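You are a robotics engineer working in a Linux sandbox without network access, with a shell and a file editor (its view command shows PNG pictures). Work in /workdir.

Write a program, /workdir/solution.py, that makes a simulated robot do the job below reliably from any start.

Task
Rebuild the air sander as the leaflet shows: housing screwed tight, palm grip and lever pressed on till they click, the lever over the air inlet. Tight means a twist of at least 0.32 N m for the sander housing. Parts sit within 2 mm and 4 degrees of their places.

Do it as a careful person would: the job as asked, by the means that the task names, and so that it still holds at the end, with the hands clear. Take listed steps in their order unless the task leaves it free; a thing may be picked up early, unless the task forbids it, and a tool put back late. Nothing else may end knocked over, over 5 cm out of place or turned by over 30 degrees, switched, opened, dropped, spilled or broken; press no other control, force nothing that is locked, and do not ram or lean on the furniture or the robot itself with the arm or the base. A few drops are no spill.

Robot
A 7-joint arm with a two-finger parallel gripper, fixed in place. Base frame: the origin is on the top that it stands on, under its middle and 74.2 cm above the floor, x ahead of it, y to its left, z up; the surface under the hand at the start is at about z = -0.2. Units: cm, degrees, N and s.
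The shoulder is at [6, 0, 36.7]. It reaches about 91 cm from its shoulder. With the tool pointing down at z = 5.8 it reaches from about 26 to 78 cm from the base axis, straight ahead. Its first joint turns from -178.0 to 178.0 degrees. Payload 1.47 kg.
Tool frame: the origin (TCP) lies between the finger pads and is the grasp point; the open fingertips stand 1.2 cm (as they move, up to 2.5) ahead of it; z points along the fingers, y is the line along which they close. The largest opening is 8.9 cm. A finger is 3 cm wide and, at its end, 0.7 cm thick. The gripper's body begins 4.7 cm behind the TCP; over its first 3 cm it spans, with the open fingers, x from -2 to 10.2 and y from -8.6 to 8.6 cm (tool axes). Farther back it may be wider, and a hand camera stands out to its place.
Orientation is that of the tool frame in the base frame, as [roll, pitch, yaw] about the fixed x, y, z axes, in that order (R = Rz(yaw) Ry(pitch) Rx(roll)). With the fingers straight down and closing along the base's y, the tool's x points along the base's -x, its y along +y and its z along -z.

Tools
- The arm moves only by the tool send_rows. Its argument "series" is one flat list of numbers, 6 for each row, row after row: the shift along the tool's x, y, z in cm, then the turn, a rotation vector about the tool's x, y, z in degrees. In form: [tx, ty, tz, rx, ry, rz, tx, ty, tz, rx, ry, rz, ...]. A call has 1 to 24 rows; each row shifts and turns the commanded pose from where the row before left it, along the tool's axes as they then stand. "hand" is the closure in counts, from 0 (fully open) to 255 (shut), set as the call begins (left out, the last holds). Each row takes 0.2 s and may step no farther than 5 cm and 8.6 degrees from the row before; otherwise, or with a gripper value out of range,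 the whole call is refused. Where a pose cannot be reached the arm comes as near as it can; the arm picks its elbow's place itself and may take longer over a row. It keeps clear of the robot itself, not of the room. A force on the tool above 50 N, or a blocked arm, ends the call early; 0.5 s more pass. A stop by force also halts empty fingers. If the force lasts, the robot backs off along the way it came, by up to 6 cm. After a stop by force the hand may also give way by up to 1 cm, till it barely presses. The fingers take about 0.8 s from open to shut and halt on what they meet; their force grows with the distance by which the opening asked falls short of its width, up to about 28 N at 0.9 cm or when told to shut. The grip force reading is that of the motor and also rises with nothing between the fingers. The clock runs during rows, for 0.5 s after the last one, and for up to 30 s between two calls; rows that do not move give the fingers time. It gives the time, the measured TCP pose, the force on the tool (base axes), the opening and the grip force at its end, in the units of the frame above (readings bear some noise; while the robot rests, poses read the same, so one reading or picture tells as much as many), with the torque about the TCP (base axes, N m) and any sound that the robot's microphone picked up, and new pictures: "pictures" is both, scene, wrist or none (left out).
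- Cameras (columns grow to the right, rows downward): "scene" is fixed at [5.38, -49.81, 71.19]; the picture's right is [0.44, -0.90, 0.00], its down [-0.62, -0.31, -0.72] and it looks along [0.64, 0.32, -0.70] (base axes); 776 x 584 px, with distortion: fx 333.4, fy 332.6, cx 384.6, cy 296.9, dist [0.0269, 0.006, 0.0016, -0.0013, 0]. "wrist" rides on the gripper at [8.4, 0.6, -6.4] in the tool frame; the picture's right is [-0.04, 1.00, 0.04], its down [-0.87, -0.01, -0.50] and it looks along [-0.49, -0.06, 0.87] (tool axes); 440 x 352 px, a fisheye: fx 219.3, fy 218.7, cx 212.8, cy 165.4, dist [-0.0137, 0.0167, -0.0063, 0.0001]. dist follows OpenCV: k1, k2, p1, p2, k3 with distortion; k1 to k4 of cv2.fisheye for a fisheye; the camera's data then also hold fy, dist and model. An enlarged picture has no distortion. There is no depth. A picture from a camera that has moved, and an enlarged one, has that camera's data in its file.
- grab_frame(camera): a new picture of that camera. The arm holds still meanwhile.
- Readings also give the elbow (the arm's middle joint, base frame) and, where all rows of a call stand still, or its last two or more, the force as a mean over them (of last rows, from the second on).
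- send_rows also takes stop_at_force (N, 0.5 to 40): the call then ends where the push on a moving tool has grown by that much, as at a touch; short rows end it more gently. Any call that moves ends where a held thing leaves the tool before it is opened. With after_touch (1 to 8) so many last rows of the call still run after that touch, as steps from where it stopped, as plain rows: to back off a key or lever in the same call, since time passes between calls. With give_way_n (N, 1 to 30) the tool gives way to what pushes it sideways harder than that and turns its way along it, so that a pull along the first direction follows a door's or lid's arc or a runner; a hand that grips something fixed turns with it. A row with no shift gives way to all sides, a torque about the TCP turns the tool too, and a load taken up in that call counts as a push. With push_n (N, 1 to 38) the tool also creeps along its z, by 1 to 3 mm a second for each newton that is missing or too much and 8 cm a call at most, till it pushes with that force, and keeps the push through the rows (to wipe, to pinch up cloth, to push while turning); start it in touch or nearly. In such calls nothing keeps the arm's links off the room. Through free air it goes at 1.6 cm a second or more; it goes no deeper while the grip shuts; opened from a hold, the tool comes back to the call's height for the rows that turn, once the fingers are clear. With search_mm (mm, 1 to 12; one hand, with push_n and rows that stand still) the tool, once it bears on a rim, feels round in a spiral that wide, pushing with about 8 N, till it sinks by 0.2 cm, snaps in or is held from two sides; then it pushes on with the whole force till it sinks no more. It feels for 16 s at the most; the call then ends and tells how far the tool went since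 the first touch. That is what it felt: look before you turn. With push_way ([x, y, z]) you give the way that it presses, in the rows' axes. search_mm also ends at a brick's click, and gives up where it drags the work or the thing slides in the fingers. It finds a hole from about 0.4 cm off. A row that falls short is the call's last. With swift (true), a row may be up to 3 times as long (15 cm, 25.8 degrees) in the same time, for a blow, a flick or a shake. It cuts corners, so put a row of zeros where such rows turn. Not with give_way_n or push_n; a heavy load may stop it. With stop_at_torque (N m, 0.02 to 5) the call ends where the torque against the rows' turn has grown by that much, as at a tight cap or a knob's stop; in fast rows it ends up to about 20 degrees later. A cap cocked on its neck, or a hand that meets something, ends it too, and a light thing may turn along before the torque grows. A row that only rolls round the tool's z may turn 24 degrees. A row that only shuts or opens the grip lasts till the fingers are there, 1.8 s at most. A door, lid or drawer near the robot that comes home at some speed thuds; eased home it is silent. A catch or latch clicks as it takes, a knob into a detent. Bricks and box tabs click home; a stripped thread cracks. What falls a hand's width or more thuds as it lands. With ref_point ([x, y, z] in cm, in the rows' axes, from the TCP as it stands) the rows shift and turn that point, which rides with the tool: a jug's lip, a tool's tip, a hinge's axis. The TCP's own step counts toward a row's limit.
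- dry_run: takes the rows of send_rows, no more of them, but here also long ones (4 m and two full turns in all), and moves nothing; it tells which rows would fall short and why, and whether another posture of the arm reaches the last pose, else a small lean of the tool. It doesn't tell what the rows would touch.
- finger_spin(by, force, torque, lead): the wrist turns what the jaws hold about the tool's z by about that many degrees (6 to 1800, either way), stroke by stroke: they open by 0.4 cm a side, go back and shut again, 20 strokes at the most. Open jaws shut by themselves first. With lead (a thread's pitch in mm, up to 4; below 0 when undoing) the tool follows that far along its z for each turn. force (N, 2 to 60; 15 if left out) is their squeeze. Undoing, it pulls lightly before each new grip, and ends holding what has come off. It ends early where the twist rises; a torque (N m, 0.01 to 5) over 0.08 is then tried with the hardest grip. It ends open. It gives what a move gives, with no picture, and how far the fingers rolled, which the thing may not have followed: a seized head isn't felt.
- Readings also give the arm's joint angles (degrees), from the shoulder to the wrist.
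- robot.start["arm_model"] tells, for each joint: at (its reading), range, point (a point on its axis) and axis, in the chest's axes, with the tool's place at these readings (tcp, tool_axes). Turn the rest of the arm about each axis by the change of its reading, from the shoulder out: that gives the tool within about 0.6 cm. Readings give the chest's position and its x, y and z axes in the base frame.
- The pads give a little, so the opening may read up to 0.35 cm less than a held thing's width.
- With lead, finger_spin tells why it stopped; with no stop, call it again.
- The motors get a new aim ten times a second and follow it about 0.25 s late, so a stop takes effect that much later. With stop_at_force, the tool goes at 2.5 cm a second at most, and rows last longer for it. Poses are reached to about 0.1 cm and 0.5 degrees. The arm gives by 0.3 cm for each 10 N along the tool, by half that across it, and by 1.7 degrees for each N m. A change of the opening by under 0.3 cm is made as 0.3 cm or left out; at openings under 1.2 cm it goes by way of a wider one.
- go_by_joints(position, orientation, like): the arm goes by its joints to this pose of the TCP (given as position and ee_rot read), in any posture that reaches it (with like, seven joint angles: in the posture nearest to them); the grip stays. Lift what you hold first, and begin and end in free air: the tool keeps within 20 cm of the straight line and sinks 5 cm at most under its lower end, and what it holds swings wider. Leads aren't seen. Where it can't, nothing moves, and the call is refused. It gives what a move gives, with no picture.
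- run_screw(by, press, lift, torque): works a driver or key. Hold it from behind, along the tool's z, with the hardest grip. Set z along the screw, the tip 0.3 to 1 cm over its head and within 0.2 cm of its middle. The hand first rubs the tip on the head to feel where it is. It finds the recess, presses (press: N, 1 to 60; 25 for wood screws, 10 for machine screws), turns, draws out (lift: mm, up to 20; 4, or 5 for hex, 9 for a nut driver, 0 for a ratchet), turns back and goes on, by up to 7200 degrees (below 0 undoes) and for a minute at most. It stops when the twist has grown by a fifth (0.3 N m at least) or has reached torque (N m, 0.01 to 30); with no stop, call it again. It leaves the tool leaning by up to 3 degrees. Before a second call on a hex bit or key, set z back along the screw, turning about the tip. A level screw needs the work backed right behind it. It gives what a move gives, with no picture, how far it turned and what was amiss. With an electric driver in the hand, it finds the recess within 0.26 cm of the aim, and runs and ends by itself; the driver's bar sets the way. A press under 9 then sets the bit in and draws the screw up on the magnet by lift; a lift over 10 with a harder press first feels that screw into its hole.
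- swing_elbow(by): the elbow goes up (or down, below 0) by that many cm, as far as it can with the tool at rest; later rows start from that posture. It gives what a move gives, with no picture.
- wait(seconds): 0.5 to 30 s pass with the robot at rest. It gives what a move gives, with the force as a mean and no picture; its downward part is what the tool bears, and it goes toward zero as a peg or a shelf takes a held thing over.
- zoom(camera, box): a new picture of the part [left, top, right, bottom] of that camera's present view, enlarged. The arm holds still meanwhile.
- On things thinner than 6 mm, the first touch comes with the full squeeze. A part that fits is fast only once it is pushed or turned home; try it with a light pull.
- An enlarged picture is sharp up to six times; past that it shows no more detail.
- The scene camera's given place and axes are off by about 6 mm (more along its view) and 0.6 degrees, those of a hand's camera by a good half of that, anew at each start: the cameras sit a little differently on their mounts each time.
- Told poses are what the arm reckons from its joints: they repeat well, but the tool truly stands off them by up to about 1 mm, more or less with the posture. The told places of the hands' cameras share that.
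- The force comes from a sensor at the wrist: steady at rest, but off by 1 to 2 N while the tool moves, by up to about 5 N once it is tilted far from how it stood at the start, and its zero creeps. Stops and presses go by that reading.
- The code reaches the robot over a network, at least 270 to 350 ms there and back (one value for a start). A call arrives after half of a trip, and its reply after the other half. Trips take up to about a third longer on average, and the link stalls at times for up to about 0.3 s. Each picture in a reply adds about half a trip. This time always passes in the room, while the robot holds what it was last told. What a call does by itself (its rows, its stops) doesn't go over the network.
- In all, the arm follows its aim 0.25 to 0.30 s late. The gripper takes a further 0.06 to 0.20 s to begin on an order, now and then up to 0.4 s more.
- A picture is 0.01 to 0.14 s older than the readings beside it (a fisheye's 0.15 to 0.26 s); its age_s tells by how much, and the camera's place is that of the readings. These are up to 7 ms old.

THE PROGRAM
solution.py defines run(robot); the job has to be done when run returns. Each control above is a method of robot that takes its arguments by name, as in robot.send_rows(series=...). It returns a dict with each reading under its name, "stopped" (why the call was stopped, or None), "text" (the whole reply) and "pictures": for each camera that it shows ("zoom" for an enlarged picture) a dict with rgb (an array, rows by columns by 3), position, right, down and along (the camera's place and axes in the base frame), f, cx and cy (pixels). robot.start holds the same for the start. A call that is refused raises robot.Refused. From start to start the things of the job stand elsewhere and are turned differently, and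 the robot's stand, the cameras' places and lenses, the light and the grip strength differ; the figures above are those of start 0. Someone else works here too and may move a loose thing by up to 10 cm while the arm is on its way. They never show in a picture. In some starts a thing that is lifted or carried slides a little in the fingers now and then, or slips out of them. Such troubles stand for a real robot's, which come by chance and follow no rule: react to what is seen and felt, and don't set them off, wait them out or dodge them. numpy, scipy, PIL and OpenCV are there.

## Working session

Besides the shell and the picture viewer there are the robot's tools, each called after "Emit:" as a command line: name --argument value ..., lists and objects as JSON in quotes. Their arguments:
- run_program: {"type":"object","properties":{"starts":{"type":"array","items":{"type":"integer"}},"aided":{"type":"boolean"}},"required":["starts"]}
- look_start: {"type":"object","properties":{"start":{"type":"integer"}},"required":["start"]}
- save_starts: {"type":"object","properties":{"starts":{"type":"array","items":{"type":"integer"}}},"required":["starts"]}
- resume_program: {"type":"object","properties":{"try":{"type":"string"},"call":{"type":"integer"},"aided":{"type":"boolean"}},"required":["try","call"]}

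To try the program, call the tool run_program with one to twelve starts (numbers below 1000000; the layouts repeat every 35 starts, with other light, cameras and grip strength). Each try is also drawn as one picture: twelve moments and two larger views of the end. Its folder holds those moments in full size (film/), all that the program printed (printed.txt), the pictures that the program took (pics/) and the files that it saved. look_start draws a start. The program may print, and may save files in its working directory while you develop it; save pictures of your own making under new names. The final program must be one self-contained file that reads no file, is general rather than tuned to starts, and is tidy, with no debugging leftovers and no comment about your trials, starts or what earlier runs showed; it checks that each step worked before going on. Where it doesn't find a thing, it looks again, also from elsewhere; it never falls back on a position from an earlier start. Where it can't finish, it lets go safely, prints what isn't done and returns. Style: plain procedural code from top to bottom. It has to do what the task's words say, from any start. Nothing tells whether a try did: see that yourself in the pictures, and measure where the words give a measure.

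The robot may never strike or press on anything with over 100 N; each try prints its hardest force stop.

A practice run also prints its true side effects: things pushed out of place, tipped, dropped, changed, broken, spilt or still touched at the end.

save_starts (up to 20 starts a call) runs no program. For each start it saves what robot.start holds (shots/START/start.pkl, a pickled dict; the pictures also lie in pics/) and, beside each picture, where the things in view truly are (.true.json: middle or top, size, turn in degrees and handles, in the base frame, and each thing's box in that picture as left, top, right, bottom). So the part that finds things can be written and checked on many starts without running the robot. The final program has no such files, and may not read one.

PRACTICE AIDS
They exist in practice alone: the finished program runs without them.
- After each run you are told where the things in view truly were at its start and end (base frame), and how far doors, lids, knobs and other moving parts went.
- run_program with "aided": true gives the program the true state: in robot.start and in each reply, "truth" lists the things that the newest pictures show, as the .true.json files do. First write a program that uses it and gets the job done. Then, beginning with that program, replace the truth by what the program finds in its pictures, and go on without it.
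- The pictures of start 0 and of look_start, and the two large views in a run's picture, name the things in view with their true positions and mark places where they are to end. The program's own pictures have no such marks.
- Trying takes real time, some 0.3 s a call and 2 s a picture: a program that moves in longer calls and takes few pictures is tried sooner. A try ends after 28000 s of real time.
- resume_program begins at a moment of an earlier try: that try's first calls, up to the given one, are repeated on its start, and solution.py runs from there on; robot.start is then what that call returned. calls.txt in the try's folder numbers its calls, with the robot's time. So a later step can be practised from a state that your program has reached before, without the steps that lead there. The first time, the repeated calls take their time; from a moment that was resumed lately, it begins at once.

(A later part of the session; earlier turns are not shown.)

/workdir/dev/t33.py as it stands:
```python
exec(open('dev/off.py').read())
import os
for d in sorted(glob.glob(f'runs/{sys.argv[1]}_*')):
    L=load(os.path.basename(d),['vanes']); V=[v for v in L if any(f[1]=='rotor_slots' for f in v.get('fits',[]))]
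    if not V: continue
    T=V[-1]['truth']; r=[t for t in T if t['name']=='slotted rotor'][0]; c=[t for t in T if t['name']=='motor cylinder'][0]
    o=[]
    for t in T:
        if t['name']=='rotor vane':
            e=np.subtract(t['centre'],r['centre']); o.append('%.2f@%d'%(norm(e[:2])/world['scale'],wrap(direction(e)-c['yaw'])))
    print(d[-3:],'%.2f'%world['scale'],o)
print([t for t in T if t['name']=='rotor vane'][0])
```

Emit:
run_program --starts '[245,246,249,250,252,253,254,256,257,259,261,262]' --aided true

```text
start 245: the program ran to its end; ended at 1397 s after 816 calls; force stops 0; side effects: none; picture: runs/035_start245/film.png
truly, at the start (base frame, cm): large bearing middle [41.4, -14.1, 0.2], turned 55.0 degrees; lower end plate middle [57.4, -1.3, 0.5], turned 33.0 degrees; slotted rotor middle [58.3, -21.7, 0.7], turned -159.0 degrees; motor cylinder middle [23.9, 4.6, 0.7], turned 123.0 degrees; rotor vane middle [26.9, -7.9, 1.1], turned 93.0 degrees; upper end plate middle [50.8, -3.8, 0.4], turned 165.0 degrees; small bearing middle [55.0, -26.3, 0.2], turned 3.0 degrees; sander housing middle [78.3, 1.1, 1.8], turned -5.0 degrees; palm grip middle [43.9, -37.5, 0.4], turned -58.0 degrees; throttle lever middle [69.5, -21.7, 0.3], turned 37.0 degrees; leaflet middle [69.7, 19.1, 12.4], turned -6.0 degrees; vane holder middle [32.6, -8.3, 0.3], turned -4.0 degrees
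truly, at the end (base frame, cm): sander housing middle [54.2, -14.3, 7.0], turned -157.0 degrees; palm grip middle [55.8, -13.6, 9.7], turned -24.0 degrees; throttle lever middle [54.4, -14.2, 10.8], turned -157.0 degrees; vane holder middle [32.6, -8.3, 0.3], turned -4.0 degrees
The sander is rebuilt.

start 246: the program ran to its end; ended at 1623 s after 917 calls; force stops 0; side effects: none; picture: runs/035_start246/film.png
truly, at the start (base frame, cm): large bearing middle [36.2, -9.6, -0.4], turned -148.0 degrees; lower end plate middle [67.7, -24.7, 0.0], turned -16.0 degrees; slotted rotor middle [29.7, -13.2, 0.1], turned -84.0 degrees; motor cylinder middle [26.5, -38.0, 0.2], turned -26.0 degrees; rotor vane middle [71.2, -41.8, 0.5], turned -123.0 degrees; rotor vane middle [68.6, -40.3, 0.5], turned 57.0 degrees; upper end plate middle [64.1, -13.9, -0.2], turned -134.0 degrees; small bearing middle [44.0, -11.7, -0.4], turned 107.0 degrees; sander housing middle [50.7, -39.9, 1.3], turned -42.0 degrees; palm grip middle [75.4, -12.6, -0.2], turned -112.0 degrees; throttle lever middle [29.9, -21.8, -0.3], turned -180.0 degrees
truly, at the end (base frame, cm): sander housing middle [50.6, -23.2, 6.8], turned 141.0 degrees; palm grip middle [51.9, -24.3, 9.6], turned -127.0 degrees; throttle lever middle [50.7, -23.3, 10.8], turned 140.0 degrees
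The sander is rebuilt.

start 249: the program ran to its end; ended at 1369 s after 794 calls; force stops 0; side effects: none; picture: runs/035_start249/film.png
truly, at the start (base frame, cm): large bearing middle [65.3, 52.7, 0.3], turned 65.0 degrees; lower end plate middle [23.4, 30.8, 0.6], turned -16.0 degrees; slotted rotor middle [43.4, 40.7, 0.8], turned -148.0 degrees; motor cylinder middle [48.1, 46.7, 0.8], turned -12.0 degrees; upper end plate middle [36.4, 30.9, 0.5], turned -38.0 degrees; small bearing middle [53.9, 25.3, 0.3], turned 72.0 degrees; sander housing middle [76.6, 44.9, 2.0], turned -141.0 degrees; palm grip middle [44.0, 20.7, 0.5], turned 175.0 degrees; throttle lever middle [62.7, 39.0, 0.4], turned 49.0 degrees
truly, at the end (base frame, cm): lower end plate middle [47.9, 32.4, 5.0], turned -48.0 degrees; slotted rotor middle [47.8, 32.3, 6.4], turned -145.0 degrees; motor cylinder middle [47.8, 32.4, 6.4], turned -23.0 degrees; upper end plate middle [47.8, 32.4, 7.7], turned 29.0 degrees; small bearing middle [47.9, 32.4, 8.4], turned 111.0 degrees; sander housing middle [93.1, 51.4, 2.0], turned 24.0 degrees; palm grip middle [44.0, 20.7, 0.5], turned 175.0 degrees; throttle lever middle [62.7, 39.0, 0.4], turned 49.0 degrees; vane holder middle [27.0, 20.4, 0.4], turned 61.0 degrees
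Not done: housing, palm grip, lever

start 250: the program ran to its end; ended at 1284 s after 751 calls; force stops 0; side effects: none; picture: runs/035_start250/film.png
truly, at the start (base frame, cm): large bearing middle [31.2, 43.4, -0.2], turned 136.0 degrees; lower end plate middle [48.0, 55.8, 0.2], turned -143.0 degrees; slotted rotor middle [55.7, 40.9, 0.3], turned -34.0 degrees; motor cylinder middle [29.2, 53.7, 0.4], turned 157.0 degrees; rotor vane middle [16.3, 28.8, 0.7], turned -51.0 degrees; rotor vane middle [18.5, 30.6, 0.7], turned 131.0 degrees; rotor vane middle [20.7, 32.4, 0.7], turned 129.0 degrees; rotor vane middle [22.9, 34.1, 0.7], turned -51.0 degrees; rotor vane middle [25.1, 35.9, 0.7], turned -51.0 degrees; upper end plate middle [64.2, 23.3, 0.0], turned -17.0 degrees; small bearing middle [32.9, 15.8, -0.2], turned 133.0 degrees; sander housing middle [43.0, 45.5, 1.6], turned -70.0 degrees; palm grip middle [39.2, 20.9, 0.0], turned 100.0 degrees; throttle lever middle [66.8, 48.8, -0.1], turned 33.0 degrees; vane holder middle [20.7, 32.4, -0.1], turned 39.0 degrees
truly, at the end (base frame, cm): sander housing middle [45.0, 37.7, 6.7], turned 15.0 degrees; palm grip middle [43.4, 37.2, 9.3], turned 110.0 degrees; throttle lever middle [44.9, 37.6, 10.4], turned 15.0 degrees; vane holder middle [20.6, 32.4, -0.1], turned 39.0 degrees
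The sander is rebuilt.

start 252: the program ran to its end; ended at 1631 s after 930 calls; force stops 0; side effects: none; picture: runs/035_start252/film.png
truly, at the start (base frame, cm): large bearing middle [40.9, 25.2, 0.4], turned -79.0 degrees; lower end plate middle [54.2, 42.5, 0.8], turned -130.0 degrees; slotted rotor middle [28.0, 47.9, 0.9], turned 140.0 degrees; motor cylinder middle [27.5, 21.2, 1.0], turned -98.0 degrees; upper end plate middle [36.3, 49.8, 0.6], turned -158.0 degrees; small bearing middle [63.5, 46.8, 0.4], turned -78.0 degrees; sander housing middle [43.2, 62.7, 2.1], turned 163.0 degrees; palm grip middle [17.1, 48.4, 0.6], turned -122.0 degrees; throttle lever middle [54.9, 55.0, 0.5], turned 34.0 degrees; vane holder middle [20.9, 27.9, 0.5], turned 66.0 degrees; leaflet middle [7.8, 63.5, 13.2], turned 42.0 degrees
truly, at the end (base frame, cm): sander housing middle [36.4, 38.9, 7.3], turned 104.0 degrees; palm grip middle [36.8, 37.3, 10.0], turned -139.0 degrees; throttle lever middle [36.5, 38.7, 11.2], turned 104.0 degrees; vane holder middle [20.9, 27.9, 0.5], turned 66.0 degrees
The sander is rebuilt.

start 253: the program ran to its end; ended at 1661 s after 891 calls; force stops 0; side effects: none; picture: runs/035_start253/film.png
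truly, at the start (base frame, cm): large bearing middle [58.5, 31.4, 0.4], turned 87.0 degrees; lower end plate middle [46.6, 19.7, 0.7], turned 155.0 degrees; slotted rotor middle [43.2, 44.8, 0.9], turned -25.0 degrees; motor cylinder middle [36.5, 22.1, 0.9], turned 11.0 degrees; upper end plate middle [31.3, 50.0, 0.5], turned -45.0 degrees; small bearing middle [19.9, 35.1, 0.4], turned -159.0 degrees; sander housing middle [48.2, 29.6, 2.1], turned -72.0 degrees; palm grip middle [66.9, 52.9, 0.5], turned -39.0 degrees; throttle lever middle [46.9, 52.5, 0.4], turned 55.0 degrees; vane holder middle [21.1, 20.7, 0.4], turned 25.0 degrees
truly, at the end (base frame, cm): sander housing middle [41.0, 33.8, 7.6], turned -38.0 degrees; palm grip middle [39.7, 34.9, 10.3], turned -22.0 degrees; throttle lever middle [40.9, 33.9, 11.5], turned -38.0 degrees; vane holder middle [27.8, 23.0, 0.5], turned -20.0 degrees; leaflet middle [9.7, 53.6, 13.4], turned 47.0 degrees
The sander is rebuilt.
Not done: putting the vane holder back

start 254: the program ran to its end; ended at 1409 s after 797 calls; force stops 3, the hardest at 50 N; side effects: none; picture: runs/035_start254/film.png
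truly, at the start (base frame, cm): large bearing middle [34.5, -13.8, 0.2], turned 117.0 degrees; lower end plate middle [44.0, 13.2, 0.5], turned -13.0 degrees; slotted rotor middle [40.5, -22.6, 0.7], turned -47.0 degrees; motor cylinder middle [51.9, -21.4, 0.7], turned 73.0 degrees; rotor vane middle [25.0, 11.6, 1.1], turned 60.0 degrees; rotor vane middle [27.5, 10.3, 1.1], turned 60.0 degrees; rotor vane middle [30.0, 9.0, 1.1], turned 66.0 degrees; rotor vane middle [32.6, 7.7, 1.1], turned 56.0 degrees; upper end plate middle [28.1, -5.8, 0.4], turned 117.0 degrees; small bearing middle [79.0, -12.6, 0.2], turned -72.0 degrees; sander housing middle [68.0, 2.8, 1.8], turned -124.0 degrees; palm grip middle [35.8, -6.5, 0.4], turned -107.0 degrees; throttle lever middle [68.0, -9.3, 0.3], turned 37.0 degrees
truly, at the end (base frame, cm): sander housing middle [51.5, -5.6, 7.0], turned -35.0 degrees; palm grip middle [50.2, -4.7, 9.7], turned -89.0 degrees; throttle lever middle [51.4, -5.6, 10.8], turned -35.0 degrees; vane holder middle [30.1, 9.1, 0.3], turned -27.0 degrees; leaflet middle [55.2, 27.5, 13.2], turned -9.0 degrees
The sander is rebuilt.

start 256: the program ran to its end; ended at 1202 s after 708 calls; force stops 0; side effects: none; picture: runs/035_start256/film.png
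truly, at the start (base frame, cm): large bearing middle [34.5, 38.0, -0.2], turned -74.0 degrees; lower end plate middle [28.2, 44.7, 0.1], turned 28.0 degrees; slotted rotor middle [34.7, 26.2, 0.3], turned 104.0 degrees; motor cylinder middle [35.1, 18.7, 0.3], turned 87.0 degrees; rotor vane middle [21.8, 22.1, 0.6], turned 142.0 degrees; rotor vane middle [23.6, 24.3, 0.6], turned -39.0 degrees; rotor vane middle [25.3, 26.4, 0.6], turned 142.0 degrees; rotor vane middle [27.1, 28.6, 0.6], turned -39.0 degrees; upper end plate middle [55.8, 15.4, 0.0], turned 40.0 degrees; small bearing middle [59.1, 40.2, -0.2], turned -8.0 degrees; sander housing middle [45.8, 56.9, 1.4], turned 60.0 degrees; palm grip middle [44.9, 22.6, 0.0], turned 60.0 degrees; throttle lever middle [56.1, 44.2, -0.1], turned 58.0 degrees; vane holder middle [25.3, 26.4, -0.1], turned 51.0 degrees
truly, at the end (base frame, cm): sander housing middle [43.3, 32.6, 6.5], turned -30.0 degrees; palm grip middle [41.9, 33.4, 9.1], turned 151.0 degrees; throttle lever middle [43.2, 32.6, 10.3], turned -30.0 degrees; vane holder middle [25.3, 26.4, -0.1], turned 51.0 degrees
The sander is rebuilt.

start 257: the program ran to its end; ended at 1542 s after 901 calls; force stops 1, the hardest at 50 N; side effects: none; picture: runs/035_start257/film.png
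truly, at the start (base frame, cm): large bearing middle [55.5, 48.0, -0.5], turned -79.0 degrees; lower end plate middle [53.8, 20.4, -0.2], turned -96.0 degrees; slotted rotor middle [25.4, 3.7, 0.0], turned -127.0 degrees; motor cylinder middle [43.7, 41.3, 0.0], turned 119.0 degrees; rotor vane middle [20.9, 13.1, 0.4], turned -19.0 degrees; rotor vane middle [21.5, 15.9, 0.4], turned 168.0 degrees; rotor vane middle [22.1, 18.8, 0.4], turned 171.0 degrees; rotor vane middle [22.8, 21.6, 0.4], turned 161.0 degrees; rotor vane middle [23.4, 24.4, 0.4], turned 171.0 degrees; upper end plate middle [58.6, 30.7, -0.3], turned -67.0 degrees; small bearing middle [48.8, 45.0, -0.5], turned 108.0 degrees; sander housing middle [47.8, 11.6, 1.2], turned -80.0 degrees; palm grip middle [79.7, 30.8, -0.3], turned -155.0 degrees; throttle lever middle [65.3, 42.3, -0.4], turned 29.0 degrees; leaflet middle [25.3, 47.0, 11.5], turned 42.0 degrees; vane holder middle [22.1, 18.8, -0.4], turned 78.0 degrees
truly, at the end (base frame, cm): sander housing middle [46.8, 28.8, 6.5], turned 56.0 degrees; palm grip middle [45.9, 27.4, 9.1], turned -152.0 degrees; throttle lever middle [46.7, 28.7, 10.3], turned 56.0 degrees; leaflet middle [25.3, 47.0, 11.5], turned 42.0 degrees; vane holder middle [22.0, 18.7, -0.4], turned -118.0 degrees
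The sander is rebuilt.
Not done: putting the vane holder back

start 259: the program ran to its end; ended at 1387 s after 795 calls; force stops 0; side effects: none; picture: runs/035_start259/film.png
truly, at the start (base frame, cm): large bearing middle [52.1, 46.9, 0.2], turned 91.0 degrees; lower end plate middle [13.2, 42.5, 0.6], turned -179.0 degrees; slotted rotor middle [28.2, 56.9, 0.7], turned -141.0 degrees; motor cylinder middle [44.7, 54.6, 0.7], turned -79.0 degrees; rotor vane middle [13.9, 23.0, 1.1], turned -23.0 degrees; rotor vane middle [15.0, 25.5, 1.1], turned -23.0 degrees; upper end plate middle [52.1, 67.6, 0.4], turned -164.0 degrees; small bearing middle [25.6, 15.8, 0.2], turned -45.0 degrees; sander housing middle [41.2, 23.9, 1.8], turned -142.0 degrees; palm grip middle [20.1, 11.1, 0.4], turned 56.0 degrees; throttle lever middle [50.0, 38.5, 0.3], turned 107.0 degrees; leaflet middle [9.0, 67.9, 13.7], turned 47.0 degrees; vane holder middle [16.1, 28.1, 0.3], turned 67.0 degrees
truly, at the end (base frame, cm): sander housing middle [34.6, 44.5, 7.0], turned 39.0 degrees; palm grip middle [33.3, 43.5, 9.6], turned 71.0 degrees; throttle lever middle [34.4, 44.5, 10.7], turned 39.0 degrees; vane holder middle [16.2, 28.1, 0.3], turned 67.0 degrees
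The sander is rebuilt.

start 261: the program ran to its end; ended at 1290 s after 747 calls; force stops 0; side effects: none; picture: runs/035_start261/film.png
truly, at the start (base frame, cm): large bearing middle [27.8, 35.4, -0.4], turned -55.0 degrees; lower end plate middle [38.9, 9.3, -0.1], turned -174.0 degrees; slotted rotor middle [31.6, 8.2, 0.1], turned -141.0 degrees; motor cylinder middle [17.2, 36.6, 0.1], turned -47.0 degrees; rotor vane middle [21.5, 11.6, 0.4], turned -52.0 degrees; rotor vane middle [23.8, 13.4, 0.4], turned -49.0 degrees; upper end plate middle [49.4, 21.0, -0.3], turned 161.0 degrees; small bearing middle [34.8, 51.4, -0.4], turned 148.0 degrees; sander housing middle [40.3, 25.7, 1.3], turned 82.0 degrees; palm grip middle [43.5, 52.9, -0.3], turned 120.0 degrees; throttle lever middle [50.3, 38.4, -0.4], turned 74.0 degrees; vane holder middle [26.1, 15.2, -0.4], turned 38.0 degrees
truly, at the end (base frame, cm): sander housing middle [35.5, 34.0, 6.6], turned 173.0 degrees; palm grip middle [37.2, 33.8, 9.3], turned 113.0 degrees; throttle lever middle [35.7, 34.0, 10.5], turned 173.0 degrees; vane holder middle [26.2, 15.2, -0.3], turned 38.0 degrees; leaflet middle [11.9, 56.3, 11.7], turned 45.0 degrees
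The sander is rebuilt.

start 262: the program ran to its end; ended at 1543 s after 890 calls; force stops 0; side effects: none; picture: runs/035_start262/film.png
truly, at the start (base frame, cm): large bearing middle [34.0, 21.0, 0.4], turned 173.0 degrees; lower end plate middle [58.1, 52.4, 0.7], turned 49.0 degrees; slotted rotor middle [36.6, 44.1, 0.9], turned 150.0 degrees; motor cylinder middle [39.0, 24.2, 0.9], turned -96.0 degrees; upper end plate middle [55.1, 21.2, 0.5], turned 163.0 degrees; small bearing middle [52.0, 39.8, 0.4], turned 44.0 degrees; sander housing middle [20.3, 11.0, 2.0], turned -127.0 degrees; palm grip middle [42.6, 49.8, 0.5], turned -146.0 degrees; throttle lever middle [50.2, 8.8, 0.4], turned -86.0 degrees
truly, at the end (base frame, cm): sander housing middle [47.4, 31.2, 7.3], turned 154.0 degrees; palm grip middle [48.9, 30.4, 9.9], turned -157.0 degrees; throttle lever middle [47.5, 31.1, 11.1], turned 154.0 degrees; leaflet middle [66.5, 5.6, 13.1], turned -126.0 degrees; vane holder middle [64.2, 41.1, 0.4], turned -119.0 degrees
The sander is rebuilt.
```

```bash
cd /workdir && python3 dev/sum.py 035; python3 dev/t33.py 035
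```

```text
245 L0 The sander is rebuilt. |LB i =0.03|LEP i =0.03|R i =0.04|C mv16 i =0.01|V i i i i mv0 i++|UEP i =0.01|SB i =0.03|H mv4 tip i =0.03 0.460|PG i =0.02  snap|L feel 10.870 i =0.02  snap|E mv3
246 L1 The sander is rebuilt. |LB SLIP#91 lost i =0.00|LEP i =0.02|R i =0.00|C i =0.06|V i i mv10 i SLIP#408 lost mv74 i i|UEP feel 8.220 i =-0.02|SB i =0.02|H tip i =-0.01 0.480|PG i =-0.01  snap|L feel 10.900 i =-0.03  snap|E mv11 SLIP#880 lost mv11
249 L4 Not done: housing |LB mv30 i =-0.03|LEP i =0.00|R i =-0.03|C i =0.00|V i i i SLIP#383 lost tip SLIP#421 lost mv2 nogrip mv2 nogrip SLIP#473 mv22 tip i mv0 i|UEP i =-0.03|SB i SLIP#723 =0.02|H mv45 SLIP#745 lost s nograsp|E mv4
250 L5 The sander is rebuilt. |LB i =-0.06|LEP i =0.01|R i =-0.01|C i =-0.05|V i i i i i|UEP gone i =-0.02|SB i =-0.02|H mv11 tip i =-0.03 0.480|PG i =-0.01  snap|L mv20 i =-0.01  snap|E
252 L7 The sander is rebuilt. |LB i =0.01|LEP i =0.03|R i =-0.01|C i =0.01|V SLIP#267 lost mv56 mv3 tip i i i SLIP#489 lost i i|UEP i =-0.02|SB mv10 i =0.00|H mv10 tip i =0.00 0.470|PG i SLIP#858 =-0.08  snap|L mv10 feel 10.800 i =-0.02  snap|E
253 L8 The sander is rebuilt.
Not done: putting the vane holder back |LB i =-0.01|LEP i =0.01|R i =-0.01|C i =-0.02|V i i i mv1 i i|UEP i =-0.03|SB i =0.00|H mv0 tip i =-0.01 0.490|PG mv30 i =-0.07  snap|L feel 10.950 i feel 10.930+ feel 10.920+ feel 10.930+ feel 10.920+ aside i =0.00  snap|E mv3 mv3 mv3
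254 L9 The sander is rebuilt. |LB i =-0.02|LEP i =-0.01|R i =-0.04|C i =-0.04|V i i i i mv2 i|UEP mv10 i =-0.01|SB mv10 i F50#548 F50#552 F50#556 =-0.03|H tip i =-0.01 0.470|PG i SLIP#721 =0.00  snap|L i =-0.01  snap|E mv3
256 L11 The sander is rebuilt. |LB i =-0.03|LEP i =-0.00|R i =-0.04|C i =-0.05|V i i i i i|UEP feel 8.240 i =-0.03|SB i =-0.05|H tip i =-0.03 0.450|PG i =-0.02  snap|L feel 10.820 i =-0.04  snap|E
257 L12 The sander is rebuilt.
Not done: putting the vane holder back |LB i =-0.02|LEP i =0.01|R mv13 nogrip i =-0.01|C i =0.00|V i i i++ mv50 i i|UEP i =-0.01|SB i F50#578 =0.00|H tip i =0.01 0.480|PG mv30 i =-0.04  snap|L mv10 i =-0.04  snap|E mv33 mv30 mv30
259 L14 The sander is rebuilt. |LB i =-0.02|LEP i =0.00|R i =-0.00|C i =-0.01|V i i i mv0 i i|UEP mv40 i =-0.00|SB i =0.04|H tip i =-0.02 0.470|PG mv20 i =-0.00  snap|L i =-0.02  snap|E mv1
261 L16 The sander is rebuilt. |LB i =-0.02|LEP i =0.01|R i =-0.00|C i =-0.02|V i i i mv0 i i|UEP feel 8.280 i =-0.03|SB i SLIP#509 =0.02|H tip i =0.01 0.500|PG i =-0.00  snap|L i =-0.04  snap|E mv4
262 L17 The sander is rebuilt. |LB i =-0.04|LEP mv10 i =-0.00|R i =-0.02|C i =-0.04|V i i i mv11 i i|UEP i =-0.04|SB i =-0.02|H mv23 tip i =-0.02 0.490|PG i =-0.07  snap|L aside aside aside i =-0.04  snap|E mv11
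245 1.02 ['1.11@-145', '1.03@63', '1.18@-10', '1.10@143', '1.15@-80']
246 1.07 ['1.03@-10', '1.13@-81', '1.05@63', '1.06@-150', '1.09@133']
249 1.05 ['1.11@93', '1.03@-123', '1.08@165', '1.11@-47', '1.14@23']
250 1.01 ['1.12@100', '1.02@25', '1.20@169', '1.01@-46', '1.19@-120']
252 1.03 ['1.08@-177', '1.11@-29', '1.05@-103', '1.14@38', '1.09@108']
253 1.07 ['1.13@65', '1.16@-5', '1.07@-147', '1.05@133', '1.07@-72']
254 1.01 ['1.07@-61', '1.12@-132', '1.19@80', '1.12@10', '1.10@148']
256 1.00 ['1.20@126', '1.17@-165', '1.12@58', '1.00@-95', '1.12@-15']
257 1.03 ['1.13@-36', '1.07@-107', '1.10@35', '1.13@103', '1.10@178']
259 1.00 ['1.10@168', '1.30@95', '1.08@-50', '1.11@-117', '1.06@24']
261 1.05 ['1.15@166', '1.16@90', '1.07@17', '1.15@-123', '1.21@-54']
262 1.02 ['1.18@131', '1.14@-162', '1.11@-90', '1.14@56', '1.04@-11']
{'name': 'rotor vane', 'centre': [50.0, 30.5, 6.3], 'size': [0.8, 0.3, 1.8], 'yaw': -178.0, 'tilt': 0, 'foot_top_z': [5.4, 7.2]}
```

```bash
cd /workdir && d=runs/035_start249; n=$(grep -n "===== housing" $d/log.txt | cut -d: -f1); sed -n "$n,+75p" $d/log.txt | cut -c1-190
```

```text
===== housing
#726 1247.9 send [47.65, 32.39, 13.94] F [-0.4, -0.1, -0.4] Tz 0.000 w 8.850 {'hand': 0} 
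travel [72.309 42.681 20.689] ends [ 4.416 14.193] gap 2.000 via 0
#727 1249.8 go_b [62.42, 39.77, 17.34] F [-0.1, 0.0, -0.2] Tz -0.010 w 8.850 [35 47  1 77 -1 48  0] 
#728 1251.5 go_b [72.32, 42.7, 20.69] F [0.0, -0.1, -0.3] Tz -0.010 w 8.850 [33 67  0 39  0 57  0] 
#729 1252.9 wait [72.32, 42.73, 20.71] F [-0.2, 0.2, -0.3] Tz -0.020 w 8.850  
#730 pic 131 zoom housing
spot housing 0.879 [77.591 46.025  2.734] 90.000
#731 pic 132 zoom housing
travel [65.582 38.526 19.19 ] ends [14.159 14.172] gap 2.000 via 0
#732 1256.9 go_b [71.05, 42.9, 19.22] F [0.0, 0.6, -0.3] Tz -0.050 w 8.850 [32 53  2 72  0 25 -1] 
#733 1258.6 go_b [65.5, 38.57, 19.15] F [-0.1, 0.5, -0.7] Tz -0.060 w 8.850 [ 34  40   0 105   4  -7  -3] 
#734 1259.9 wait [65.57, 38.58, 19.18] F [0.2, 0.7, -0.5] Tz -0.070 w 8.850  
#735 pic 133 zoom housing
fit housing 0.908 0.886 90.000 0.053 TRUE err [-0.3  0.   1. ] yaw 1 tilt 90
fit housing 0.786 0.800 90.000 0.053 TRUE err [23.7 20.2  1. ] yaw -179 tilt 90
fit housing 0.443 0.105 0.434 0.002 TRUE err [-4.7  2.9 19. ] yaw -5 tilt 90
move housing cost 45.388 opening 8.880
travel [76.992 44.534 10.099] ends [14.214  2.813] gap 2.000 via 0
#736 1263.0 go_b [65.57, 38.58, 19.18] F [0.1, 0.7, -0.6] Tz -0.070 w 8.850 [ 34  40   0 105   4  -7  -3] 
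#737 1265.1 go_b [77.0, 44.59, 10.1] F [-0.1, 0.5, -0.6] Tz -0.070 w 8.850 [ 33  78   1  50  28   9 -33] 
#738 1266.4 wait [76.99, 44.6, 10.14] F [-0.3, 0.5, -0.5] Tz -0.070 w 8.850  
#739 pic 134 zoom housing
again housing 0.799
#740 1268.0 send [76.98, 44.53, 9.27] F [-0.2, 0.8, -0.3] Tz -0.090 w 8.850  
#741 1270.8 send [77.02, 44.51, 5.54] F [0.1, 0.7, -0.7] Tz -0.060 w 8.850 {'stop_at_force': 4} 
#742 1273.1 send [76.98, 44.54, 5.52] F [-0.4, 0.9, -0.5] Tz -0.090 w 6.750 {'hand': 255} 
#743 1274.5 send [77.01, 44.5, 6.75] F [-0.3, 0.6, -1.7] Tz -0.080 w 6.750  
#744 1276.8 send [76.97, 44.51, 10.08] F [-0.1, 0.8, -0.6] Tz -0.090 w 6.080 {'stop_at_force': 10} 
travel [61.488 22.394 10.02 ] ends [8.176 6.918] gap 2.000 via 14
#745 1278.0 go_b [76.96, 44.52, 10.06] F [-0.1, 0.9, -0.4] Tz -0.100 w 0.000 [ 32  77   2  51  28   8 -34] stopped: the held thing left the tool; the commanded pose is now the measured one
#746 1279.4 wait [76.96, 44.52, 10.06] F [-0.1, 0.9, -0.3] Tz -0.100 w 0.000  
EV lost
#747 1281.2 send [74.53, 42.48, 15.45] F [0.2, 1.0, -0.4] Tz -0.090 w 0.000  
#748 1283.3 send [74.54, 42.48, 15.49] F [0.1, 1.0, -0.4] Tz -0.090 w 8.880 {'hand': 0} 
travel [71.575 41.363 20.689] ends [14.478 18.856] gap 2.000 via 0
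#749 1285.3 go_b [71.58, 41.36, 20.75] F [0.2, 0.7, -0.1] Tz -0.030 w 8.880 [32 59  0 52  0 50  0] 
#750 1286.7 wait [71.57, 41.39, 20.72] F [0.3, 0.6, -0.1] Tz -0.030 w 8.880  
#751 pic 135 zoom housing
spot housing 0.113 [87.96  48.27   3.872] 0.000
EV s
travel [65.211 37.369 34.587] ends [18.857 24.266] gap 2.000 via 0
#752 1289.8 go_b [65.14, 37.3, 34.57] F [0.1, 0.7, -0.7] Tz -0.050 w 8.880 [32 25  0 92  0 33  0] 
#753 1291.2 wait [65.19, 37.34, 34.58] F [0.1, 0.8, -0.4] Tz -0.060 w 8.880  
#754 pic 136 zoom housing
spot housing 0.630 [91.55  50.749  2.734] 90.000
travel [79.279 43.687 19.19 ] ends [24.32  19.646] gap 2.000 via 0
#755 1294.7 go_b [79.35, 43.69, 19.24] F [0.0, 1.2, -0.4] Tz -0.110 w 8.880 [31 70  0 48  0 20  0] 
#756 1296.0 wait [79.32, 43.72, 19.21] F [0.2, 1.0, -0.6] Tz -0.100 w 8.880  
#757 pic 137 zoom housing
travel [75.187 48.295 16.786] ends [19.737 12.673] gap 2.000 via 0
#758 1299.1 go_b [76.75, 46.36, 17.36] F [0.8, 1.1, -0.9] Tz -0.080 w 8.880 [ 35  71  -1  48 -27  23  74] 
#759 1301.6 go_b [75.23, 48.35, 16.81] F [0.6, 1.5, -0.9] Tz -0.170 w 8.880 [ 38  72  -2  47 -57  27 150] 
#760 1303.0 wait [75.23, 48.34, 16.81] F [0.5, 1.5, -1.1] Tz -0.170 w 8.880  
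#761 pic 138 zoom housing
fit housing 0.860 0.852 90.000 0.053 TRUE err [-0.5 -0.7  1. ] yaw -1 tilt 90
fit housing 0.821 0.824 90.000 0.053 TRUE err [-29.4 -13.    1. ] yaw 179 tilt 90
fit housing 0.504 0.052 23.646 1.973 TRUE err [-21.7 -31.2  42.4] yaw -58 tilt 90
EV nograsp
===== end
travel [25.901 25.178 20.689] ends [12.682  8.042] gap 2.000 via 0
#762 1312.4 go_b [53.05, 44.95, 23.3] F [0.5, 1.0, -1.0] Tz -0.090 w 8.880 [ 50  30  -1 100 -39  38 138] 
#763 1314.6 go_b [25.85, 25.17, 20.69] F [0.2, 0.7, -0.6] Tz -0.020 w 8.880 [ 58 -12   3 152 -22  49 126] 
#764 1315.9 wait [25.87, 25.19, 20.69] F [0.2, 0.8, -0.7] Tz -0.030 w 8.880  
#765 pic 139 zoom end
spot holder 0.964 [29.81  20.31   0.431] 0.000
#766 pic 140 zoom end
travel [31.784 22.243 21.963] ends [8.036 9.455] gap 2.000 via 0
#767 1320.8 go_b [31.83, 22.31, 21.96] F [-0.4, -0.1, -0.1] Tz 0.000 w 8.880 [ 43 -11  -2 147  -1  50   1] 
#768 1322.2 wait [31.81, 22.29, 21.96] F [-0.3, 0.1, -0.2] Tz 0.000 w 8.880  
#769 pic 141 zoom end
fit holder 0.785 0.976 0.282 -0.001 TRUE err [-0.1 -0.8  0.4] yaw -0 tilt 0
move holder cost 4.363 opening 6.890
#770 1324.6 send [31.81, 22.29, 21.96] F [-0.3, 0.1, -0.4] Tz 0.010 w 6.890 {'hand': 57} 
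travel [29.786 20.316  6.905] ends [9.484 4.363] gap 2.000 via 0
#771 1327.3 go_b [29.82, 20.33, 6.91] F [-0.4, 0.1, -0.2] Tz 0.000 w 6.890 [ 39  12   1 160  -1   8 -86] 
```

```bash
cd /workdir && for s in 253 257; do d=runs/035_start$s; n=$(grep -n "===== end" $d/log.txt | cut -d: -f1); sed -n "$n,\$p" $d/log.txt | grep -vE "wait|pic |go_b" | cut -c1-170; done
```

```text
===== end
#828 1541.0 send [39.68, 34.83, 16.71] F [-0.5, 0.4, -0.5] Tz 0.000 w 8.830 {'hand': 0} 
travel [23.184 27.299 20.727] ends [4.705 8.128] gap 2.000 via 0
spot holder 0.918 [27.701 22.989  0.531] 0.000
travel [29.555 24.995 22.015] ends [8.158 9.626] gap 2.000 via 0
fit holder 0.799 0.988 0.526 -0.020 TRUE err [ 0.1 -0.2  0.5] yaw -0 tilt 0
move holder cost 3.339 opening 6.954
#836 1553.5 send [29.56, 25.04, 22.05] F [-0.5, 0.5, -0.2] Tz 0.010 w 6.950 {'hand': 55} 
travel [27.706 22.98   6.989] ends [9.644 4.354] gap 2.000 via 0
again holder 0.987
#840 1559.1 send [27.7, 23.01, 6.02] F [-0.3, 0.5, -0.6] Tz 0.000 w 6.950  
#841 1562.0 send [27.69, 22.99, 2.48] F [-0.5, 0.6, -0.2] Tz 0.000 w 6.950 {'stop_at_force': 4} 
#842 1564.4 send [27.7, 22.99, 2.49] F [-0.3, 0.6, -0.5] Tz 0.000 w 4.350 {'hand': 255} 
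#843 1565.9 send [27.65, 22.92, 3.66] F [-0.4, 0.6, -1.1] Tz 0.000 w 4.350  
#844 1568.2 send [27.65, 22.98, 7.01] F [-0.4, 0.5, -1.2] Tz 0.000 w 4.350 {'stop_at_force': 10} 
travel [21.059 20.706  6.99 ] ends [ 5.433 -0.3  ] gap -0.500 via 0
#845 1573.4 send [27.71, 22.97, 2.49] F [-0.4, 0.5, 0.4] Tz 0.000 w 4.350 {'stop_at_force': 3} stopped in row 20: TOUCH
#846 1575.5 send [27.7, 22.97, 2.48] F [-0.4, 0.7, -0.4] Tz 0.000 w 5.530 {'hand': 96} 
#847 1577.5 send [27.69, 22.94, 9.26] F [0.2, 0.7, -0.1] Tz 0.000 w 5.530  
#848 1579.3 send [27.7, 22.95, 9.26] F [-0.3, 0.5, -0.5] Tz 0.000 w 8.870 {'hand': 0} 
travel [23.202 27.273 20.727] ends [5.172 8.123] gap 2.000 via 0
spot holder 0.923 [27.716 22.96   0.531] 0.000
travel [29.571 24.964 22.015] ends [8.113 9.62 ] gap 2.000 via 0
fit holder 0.809 0.987 0.607 -0.011 TRUE err [ 0.2 -0.5  0.6] yaw -0 tilt 0
move holder cost 3.335 opening 6.954
#856 1592.3 send [29.56, 24.98, 22.01] F [-0.2, 0.5, -0.2] Tz 0.010 w 6.990 {'hand': 55} 
travel [27.721 22.946  6.989] ends [9.643 4.371] gap 2.000 via 0
again holder 0.985
#860 1597.9 send [27.75, 23.0, 6.09] F [-0.2, 0.5, -0.5] Tz 0.000 w 6.990  
#861 1600.6 send [27.72, 22.99, 2.51] F [-0.2, 0.6, -0.2] Tz 0.010 w 6.990 {'stop_at_force': 4} 
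#862 1602.9 send [27.73, 22.99, 2.49] F [0.0, 0.7, -0.5] Tz 0.010 w 4.350 {'hand': 255} 
#863 1604.6 send [27.69, 23.01, 3.7] F [-0.2, 0.9, -1.1] Tz 0.000 w 4.350  
#864 1607.0 send [27.75, 22.99, 6.98] F [-0.2, 0.6, -1.1] Tz -0.010 w 4.350 {'stop_at_force': 10} 
travel [21.045 20.74   6.99 ] ends [ 5.475 -0.3  ] gap -0.500 via 0
#865 1612.0 send [27.79, 23.01, 2.5] F [-0.2, 0.8, -1.0] Tz 0.000 w 4.350 {'stop_at_force': 3} stopped in row 19: TOUCH
#866 1613.9 send [27.79, 23.0, 2.49] F [-0.5, 0.7, -0.5] Tz 0.010 w 5.530 {'hand': 96} 
#867 1615.9 send [27.71, 22.96, 9.2] F [-0.2, 0.4, -0.4] Tz 0.000 w 5.530  
#868 1617.8 send [27.71, 22.96, 9.2] F [-0.4, 0.5, -0.6] Tz -0.010 w 8.870 {'hand': 0} 
travel [23.278 27.288 20.727] ends [5.175 8.147] gap 2.000 via 0
spot holder 0.936 [27.785 22.968  0.531] 0.000
travel [29.644 24.969 22.015] ends [8.163 9.647] gap 2.000 via 0
fit holder 0.790 0.981 0.527 0.011 TRUE err [-0.  -0.1  0.7] yaw -0 tilt 0
move holder cost 3.339 opening 6.954
#876 1631.0 send [29.67, 25.03, 22.01] F [-0.3, 0.6, -0.2] Tz 0.010 w 6.990 {'hand': 55} 
travel [27.796 22.987  6.989] ends [9.723 4.371] gap 2.000 via 0
again holder 0.987
#880 1636.7 send [27.78, 22.99, 6.09] F [-0.2, 0.5, -0.3] Tz 0.000 w 6.990  
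#881 1639.4 send [27.8, 23.06, 2.45] F [-0.1, 0.9, -0.2] Tz 0.010 w 6.990 {'stop_at_force': 4} 
#882 1641.6 send [27.8, 23.06, 2.45] F [-0.3, 0.6, -0.3] Tz 0.000 w 4.350 {'hand': 255} 
#883 1643.1 send [27.76, 23.03, 3.72] F [0.0, 0.5, -0.8] Tz 0.000 w 4.350  
#884 1645.4 send [27.78, 23.01, 6.95] F [0.0, 0.4, -0.8] Tz 0.000 w 4.350 {'stop_at_force': 10} 
travel [21.021 20.757  6.95 ] ends [ 5.434 -0.3  ] gap -0.500 via 0
#885 1650.4 send [27.81, 23.02, 2.47] F [-0.3, 0.4, -0.2] Tz 0.010 w 4.350 {'stop_at_force': 3} stopped in row 19: TOUCH
#886 1652.3 send [27.8, 23.01, 2.46] F [-0.4, 0.5, -0.3] Tz 0.000 w 5.530 {'hand': 96} 
#887 1654.2 send [27.77, 23.02, 9.23] F [-0.2, 0.5, -0.3] Tz 0.000 w 5.530  
#888 1656.2 send [27.78, 23.03, 9.22] F [-0.3, 0.5, -0.5] Tz 0.000 w 8.870 {'hand': 0} 
travel [35.3   30.377 36.727] ends [ 5.205 12.632] gap 2.000 via 0
cpu 52.942
===== end
#832 1417.2 send [45.91, 27.34, 15.19] F [0.5, 0.6, 0.0] Tz -0.020 w 8.870 {'hand': 0} 
travel [31.895 16.337 19.995] ends [4.541 7.282] gap 2.000 via 0
spot holder 0.919 [27.805 21.356 -0.362] 0.000
travel [29.252 23.599 21.336] ends [7.263 8.84 ] gap 2.000 via 0
fit holder 0.774 0.997 0.345 -0.008 TRUE err [-0.6 -0.   0.5] yaw 0 tilt 0
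move holder cost 33.639 opening 6.812
#840 1430.2 send [29.26, 23.6, 21.27] F [0.3, 0.6, -0.3] Tz -0.010 w 6.800 {'hand': 59} 
travel [27.74  21.398  6.13 ] ends [8.827 4.234] gap 2.000 via 0
again holder 0.992
#844 1435.6 send [27.78, 21.42, 5.24] F [0.3, 0.5, 0.2] Tz -0.010 w 6.800  
#845 1438.3 send [27.73, 21.39, 1.69] F [0.3, 0.5, 0.0] Tz -0.010 w 6.800 {'stop_at_force': 4} 
#846 1440.3 send [27.74, 21.4, 1.73] F [0.3, 0.6, 0.8] Tz -0.020 w 4.200 {'hand': 255} 
#847 1441.8 send [27.7, 21.41, 2.92] F [0.5, 0.3, -0.5] Tz -0.020 w 4.200  
#848 1444.0 send [27.75, 21.41, 6.13] F [0.3, 0.6, -0.6] Tz -0.010 w 4.200 {'stop_at_force': 10} 
travel [22.106 18.773  6.23 ] ends [4.448 1.851] gap 1.651 via 0
#850 1451.5 send [22.16, 18.84, 1.73] F [0.4, 0.6, -0.1] Tz -0.010 w 4.200 {'stop_at_force': 3}  | stopped in row 20: TOUCH
#851 1453.5 send [22.15, 18.83, 1.73] F [0.3, 0.3, 0.1] Tz -0.020 w 5.360 {'hand': 100} 
#852 1455.4 send [22.09, 18.77, 8.49] F [0.4, 0.4, -0.2] Tz -0.020 w 5.360  
#853 1457.0 send [22.1, 18.78, 8.48] F [0.4, 0.5, -0.1] Tz -0.010 w 8.830 {'hand': 0} 
travel [17.645 23.485 19.995] ends [1.043 4.371] gap 0.843 via 0
spot holder 0.899 [22.155 18.84  -0.362] 0.000
travel [23.402 21.2   21.336] ends [4.33  5.499] gap 2.000 via 0
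fit holder 0.945 0.905 1.186 -0.147 TRUE err [-0.3  0.8  0.5] yaw -0 tilt 0
move holder cost 30.097 opening 6.812
#862 1471.7 send [23.38, 21.25, 21.3] F [0.3, 0.7, 0.2] Tz -0.010 w 6.840 {'hand': 59} 
travel [22.075 18.778  6.13 ] ends [5.492 1.782] gap 1.582 via 0
again holder 0.979
#866 1476.6 send [22.13, 18.8, 5.18] F [0.5, 0.4, 0.3] Tz -0.020 w 6.840  
#867 1479.3 send [22.07, 18.8, 1.61] F [0.5, 0.5, 0.3] Tz -0.020 w 6.840 {'stop_at_force': 4} 
#868 1481.6 send [22.05, 18.78, 1.62] F [0.5, 0.6, 0.2] Tz -0.010 w 4.240 {'hand': 255} 
#869 1483.0 send [22.04, 18.8, 2.82] F [0.4, 0.4, -0.5] Tz -0.020 w 4.240  
#870 1485.3 send [22.02, 18.73, 6.1] F [0.5, 0.4, -0.4] Tz -0.020 w 4.240 {'stop_at_force': 10} 
travel [22.08  18.767  6.12 ] ends [1.801 1.884] gap 1.601 via 0
#873 1492.9 send [22.09, 18.75, 1.6] F [0.5, 0.4, -0.4] Tz -0.020 w 4.240 {'stop_at_force': 3}  | stopped in row 20: TOUCH
#874 1494.9 send [22.08, 18.75, 1.59] F [0.3, 0.4, 0.1] Tz -0.010 w 5.470 {'hand': 99} 
#875 1496.8 send [22.12, 18.74, 8.38] F [0.4, 0.5, 0.0] Tz -0.010 w 5.470  
#876 1498.6 send [22.13, 18.77, 8.37] F [0.5, 0.4, 0.0] Tz -0.010 w 8.870 {'hand': 0} 
travel [17.605 23.405 19.995] ends [1.212 4.303] gap 1.012 via 0
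spot holder 0.893 [22.111 19.006 -0.362] 0.000
travel [23.344 21.373 21.336] ends [4.283 5.577] gap 2.000 via 0
fit holder 0.927 0.914 1.004 -0.137 TRUE err [-0.  -0.1  0.3] yaw -0 tilt 0
move holder cost 30.129 opening 6.812
#885 1513.3 send [23.37, 21.39, 21.34] F [0.3, 0.8, 0.2] Tz -0.010 w 6.880 {'hand': 59} 
travel [22.099 18.888  6.13 ] ends [5.581 1.834] gap 1.634 via 0
again holder 0.981
#889 1518.2 send [22.09, 18.95, 5.24] F [0.3, 0.5, 0.3] Tz -0.010 w 6.880  
#890 1520.9 send [22.07, 18.92, 1.58] F [0.6, 0.6, 0.2] Tz -0.010 w 6.880 {'stop_at_force': 4} 
#891 1523.0 send [22.06, 18.91, 1.61] F [0.5, 0.6, 0.3] Tz -0.020 w 4.200 {'hand': 255} 
#892 1524.4 send [22.05, 18.91, 2.78] F [0.5, 0.5, -0.4] Tz -0.010 w 4.200  
#893 1526.6 send [22.01, 18.84, 6.1] F [0.4, 0.5, -0.4] Tz -0.010 w 4.200 {'stop_at_force': 10} 
travel [22.062 18.782  6.11 ] ends [1.829 1.889] gap 1.629 via 0
#895 1533.0 send [22.09, 18.88, 1.62] F [0.7, 0.6, 0.5] Tz -0.030 w 4.200 {'stop_at_force': 3}  | stopped in row 19: TOUCH
#896 1535.0 send [22.04, 18.76, 1.62] F [0.5, 0.7, 0.3] Tz -0.010 w 5.360 {'hand': 100} 
#897 1536.9 send [22.03, 18.8, 8.36] F [0.6, 0.3, 0.1] Tz -0.010 w 5.360  
#898 1538.7 send [22.1, 18.79, 8.39] F [0.5, 0.5, 0.1] Tz -0.020 w 8.870 {'hand': 0} 
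travel [40.211 24.258 35.995] ends [ 1.211 12.227] gap 1.011 via 0
cpu 56.559
```

```bash
cd /workdir && for d in runs/03[2-5]_*; do s=${d##*start}; grep -A14 "^move housing" $d/log.txt | grep -E "^move housing|'hand': 255" | awk -v s=$s -v L=$((s%35)) '/^move/{c=$4;o=$6} /hand/{for(i=1;i<=NF;i++) if($i=="w") print s,"L"L,"cost",c,"open",o,"w",$(i+1), $4,$5,$6}'; done | sort -k2,2V | awk '$8>6.2 || $4>25'
```

```text
249 L4 cost 45.388 open 8.880 w 6.750 [76.98, 44.54, 5.52]
228 L18 cost 30.000 open 8.513 w 5.880 [47.16, 61.8, 3.37]
232 L22 cost 60.000 open 8.145 w 5.550 [44.68, 70.11, 3.61]
236 L26 cost 31.040 open 8.200 w 5.540 [21.25, 3.56, 3.68]
239 L29 cost 104.469 open 8.880 w 4.080 [29.85, 49.87, 6.22]
241 L31 cost 54.132 open 8.057 w 5.440 [23.1, 2.72, 3.87]
```

```bash
cd /workdir && for s in 254 257; do d=runs/035_start$s; n=$(grep -n "passed its limit" $d/log.txt | head -1 | cut -d: -f1); sed -n "$((n-16)),+30p" $d/log.txt | cut -c1-230; echo; done
```

```text
#539 935.0 send [50.08, -4.62, 12.95] F [-0.2, 0.2, -0.3] Tz 0.010 w 1.250 {'stop_at_force': 5} 
#540 936.1 send [50.24, -4.58, 12.47] F [-0.3, 0.2, -0.2] Tz 0.010 w 1.250 {'stop_at_force': 5} 
#541 937.2 send [50.14, -4.63, 12.08] F [-0.2, 0.0, -0.1] Tz 0.010 w 1.250 {'stop_at_force': 5} 
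lined up [ 0.186  0.269 -0.487]
#542 939.2 send [50.12, -4.62, 11.42] F [0.0, 0.1, 0.3] Tz 0.010 w 1.250 {'stop_at_force': 3} stopped in row 5: TOUCH
press small bearing 0.503 [0.  0.1 0.3]
#543 940.8 send [50.12, -4.62, 11.41] F [-3.2, 0.4, 7.0] Tz 0.010 w 1.250  
press small bearing 0.493 [-3.2  0.4  7. ]
#544 942.3 send [50.12, -4.63, 11.34] F [-5.8, 0.9, 12.4] Tz 0.010 w 1.250  
press small bearing 0.424 [-5.8  0.9 12.4]
#545 943.7 send [50.11, -4.61, 11.21] F [-5.7, 0.4, 14.8] Tz 0.000 w 1.290  
press small bearing 0.296 [-5.7  0.4 14.8]
#546 945.2 send [50.13, -4.63, 10.91] F [-4.5, 0.7, 14.6] Tz 0.000 w 1.290  
press small bearing 0.001 [-4.5  0.7 14.6]
#547 946.8 send [50.13, -4.64, 10.9] F [-6.9, 1.3, 21.5] Tz 0.000 w 1.290  
press small bearing -0.009 [-6.9  1.3 21.5]
#548 948.2 send [50.12, -4.64, 10.92] F [-0.3, 0.2, 0.0] Tz 0.010 w 1.250   | stopped in row 3: the force on the tool passed its limit at 50 N (the readings are from after the stop); the commanded pose is now the measured one
press small bearing 0.010 [-0.3  0.2  0. ]
#549 949.7 send [50.15, -4.64, 10.91] F [-3.1, 0.4, 7.0] Tz 0.020 w 1.250  
press small bearing 0.001 [-3.1  0.4  7. ]
#550 951.3 send [50.14, -4.65, 10.91] F [-4.6, 1.2, 13.1] Tz 0.000 w 1.290  
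press small bearing 0.001 [-4.6  1.2 13.1]
#551 952.8 send [50.14, -4.63, 10.9] F [-7.3, 0.4, 19.7] Tz 0.010 w 1.290  
press small bearing -0.009 [-7.3  0.4 19.7]
#552 954.3 send [50.09, -4.63, 10.92] F [-1.4, 0.4, 1.9] Tz 0.010 w 1.250  stops so far: 2, the hardest at 50 N | stopped in row 3: the force on the tool passed its limit at 50 N (the readings are from after the stop); the command
press small bearing 0.010 [-1.4  0.4  1.9]
#553 955.8 send [50.13, -4.64, 10.91] F [-3.4, 0.4, 6.9] Tz 0.020 w 1.250  stops so far: 2, the hardest at 50 N
press small bearing 0.001 [-3.4  0.4  6.9]
#554 957.3 send [50.13, -4.64, 10.91] F [-5.1, 1.3, 13.2] Tz -0.010 w 1.290  stops so far: 2, the hardest at 50 N
press small bearing 0.001 [-5.1  1.3 13.2]
#555 958.8 send [50.13, -4.62, 10.9] F [-7.9, 0.5, 20.1] Tz 0.020 w 1.290  stops so far: 2, the hardest at 50 N

#570 943.9 send [45.85, 27.46, 11.0] F [0.2, 0.8, 0.5] Tz -0.010 w 1.270 {'stop_at_force': 3} stopped in row 5: TOUCH
press small bearing 0.614 [0.2 0.8 0.5]
#571 945.4 send [45.81, 27.42, 11.0] F [-2.2, -0.6, 7.0] Tz -0.010 w 1.270  
press small bearing 0.614 [-2.2 -0.6  7. ]
#572 946.8 send [45.82, 27.42, 10.99] F [-4.8, -2.3, 13.6] Tz -0.010 w 1.270  
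press small bearing 0.605 [-4.8 -2.3 13.6]
#573 948.2 send [45.83, 27.44, 10.9] F [-4.7, -2.8, 17.0] Tz -0.010 w 1.310  
press small bearing 0.518 [-4.7 -2.8 17. ]
#574 949.7 send [45.84, 27.43, 10.76] F [-4.4, -2.0, 18.9] Tz -0.020 w 1.310  
press small bearing 0.382 [-4.4 -2.  18.9]
#575 951.2 send [45.82, 27.43, 10.63] F [-4.7, -1.6, 21.1] Tz -0.010 w 1.310  
press small bearing 0.256 [-4.7 -1.6 21.1]
#576 952.6 send [45.83, 27.43, 10.38] F [-4.1, -2.7, 22.0] Tz 0.000 w 1.310  
press small bearing 0.014 [-4.1 -2.7 22. ]
#577 954.1 send [45.83, 27.43, 10.37] F [-7.2, -4.9, 30.0] Tz -0.010 w 1.370  
press small bearing 0.004 [-7.2 -4.9 30. ]
#578 955.7 send [45.74, 27.44, 10.42] F [0.3, 0.7, 0.3] Tz -0.020 w 1.270   | stopped in row 4: the force on the tool passed its limit at 50 N (the readings are from after the stop); the commanded pose is now the measured one
#579 957.1 send [45.77, 27.44, 13.02] F [0.1, 0.8, 0.4] Tz -0.010 w 1.270  
RESULT small bearing 0.004 
===== housing
#580 959.2 send [45.77, 27.44, 12.98] F [0.3, 0.9, 0.2] Tz -0.010 w 8.830 {'hand': 0} 
travel [40.925 11.698 19.995] ends [4.412 3.88 ] gap 2.000 via 0
#581 961.0 go_b [40.91, 11.73, 20.03] F [0.3, 0.9, 0.1] Tz -0.050 w 8.830 [ 18 -15   0 164  -2  13   2] 
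#582 962.3 wait [40.92, 11.74, 20.04] F [0.3, 0.9, 0.3] Tz -0.040 w 8.830  
#583 pic 95 zoom housing
spot housing 0.906 [47.511 12.999  1.899] 90.000
#584 pic 96 zoom housing
travel [49.819 14.34  23.597] ends [ 3.898 15.742] gap 2.000 via 0
#585 966.5 go_b [49.86, 14.35, 23.64] F [0.1, 0.9, 0.2] Tz 0.000 w 8.830 [ 19   9  -1 121   0  56   0] 
#586 967.8 wait [49.84, 14.34, 23.64] F [0.2, 0.9, 0.2] Tz 0.000 w 8.830  
#587 pic 97 zoom housing
```

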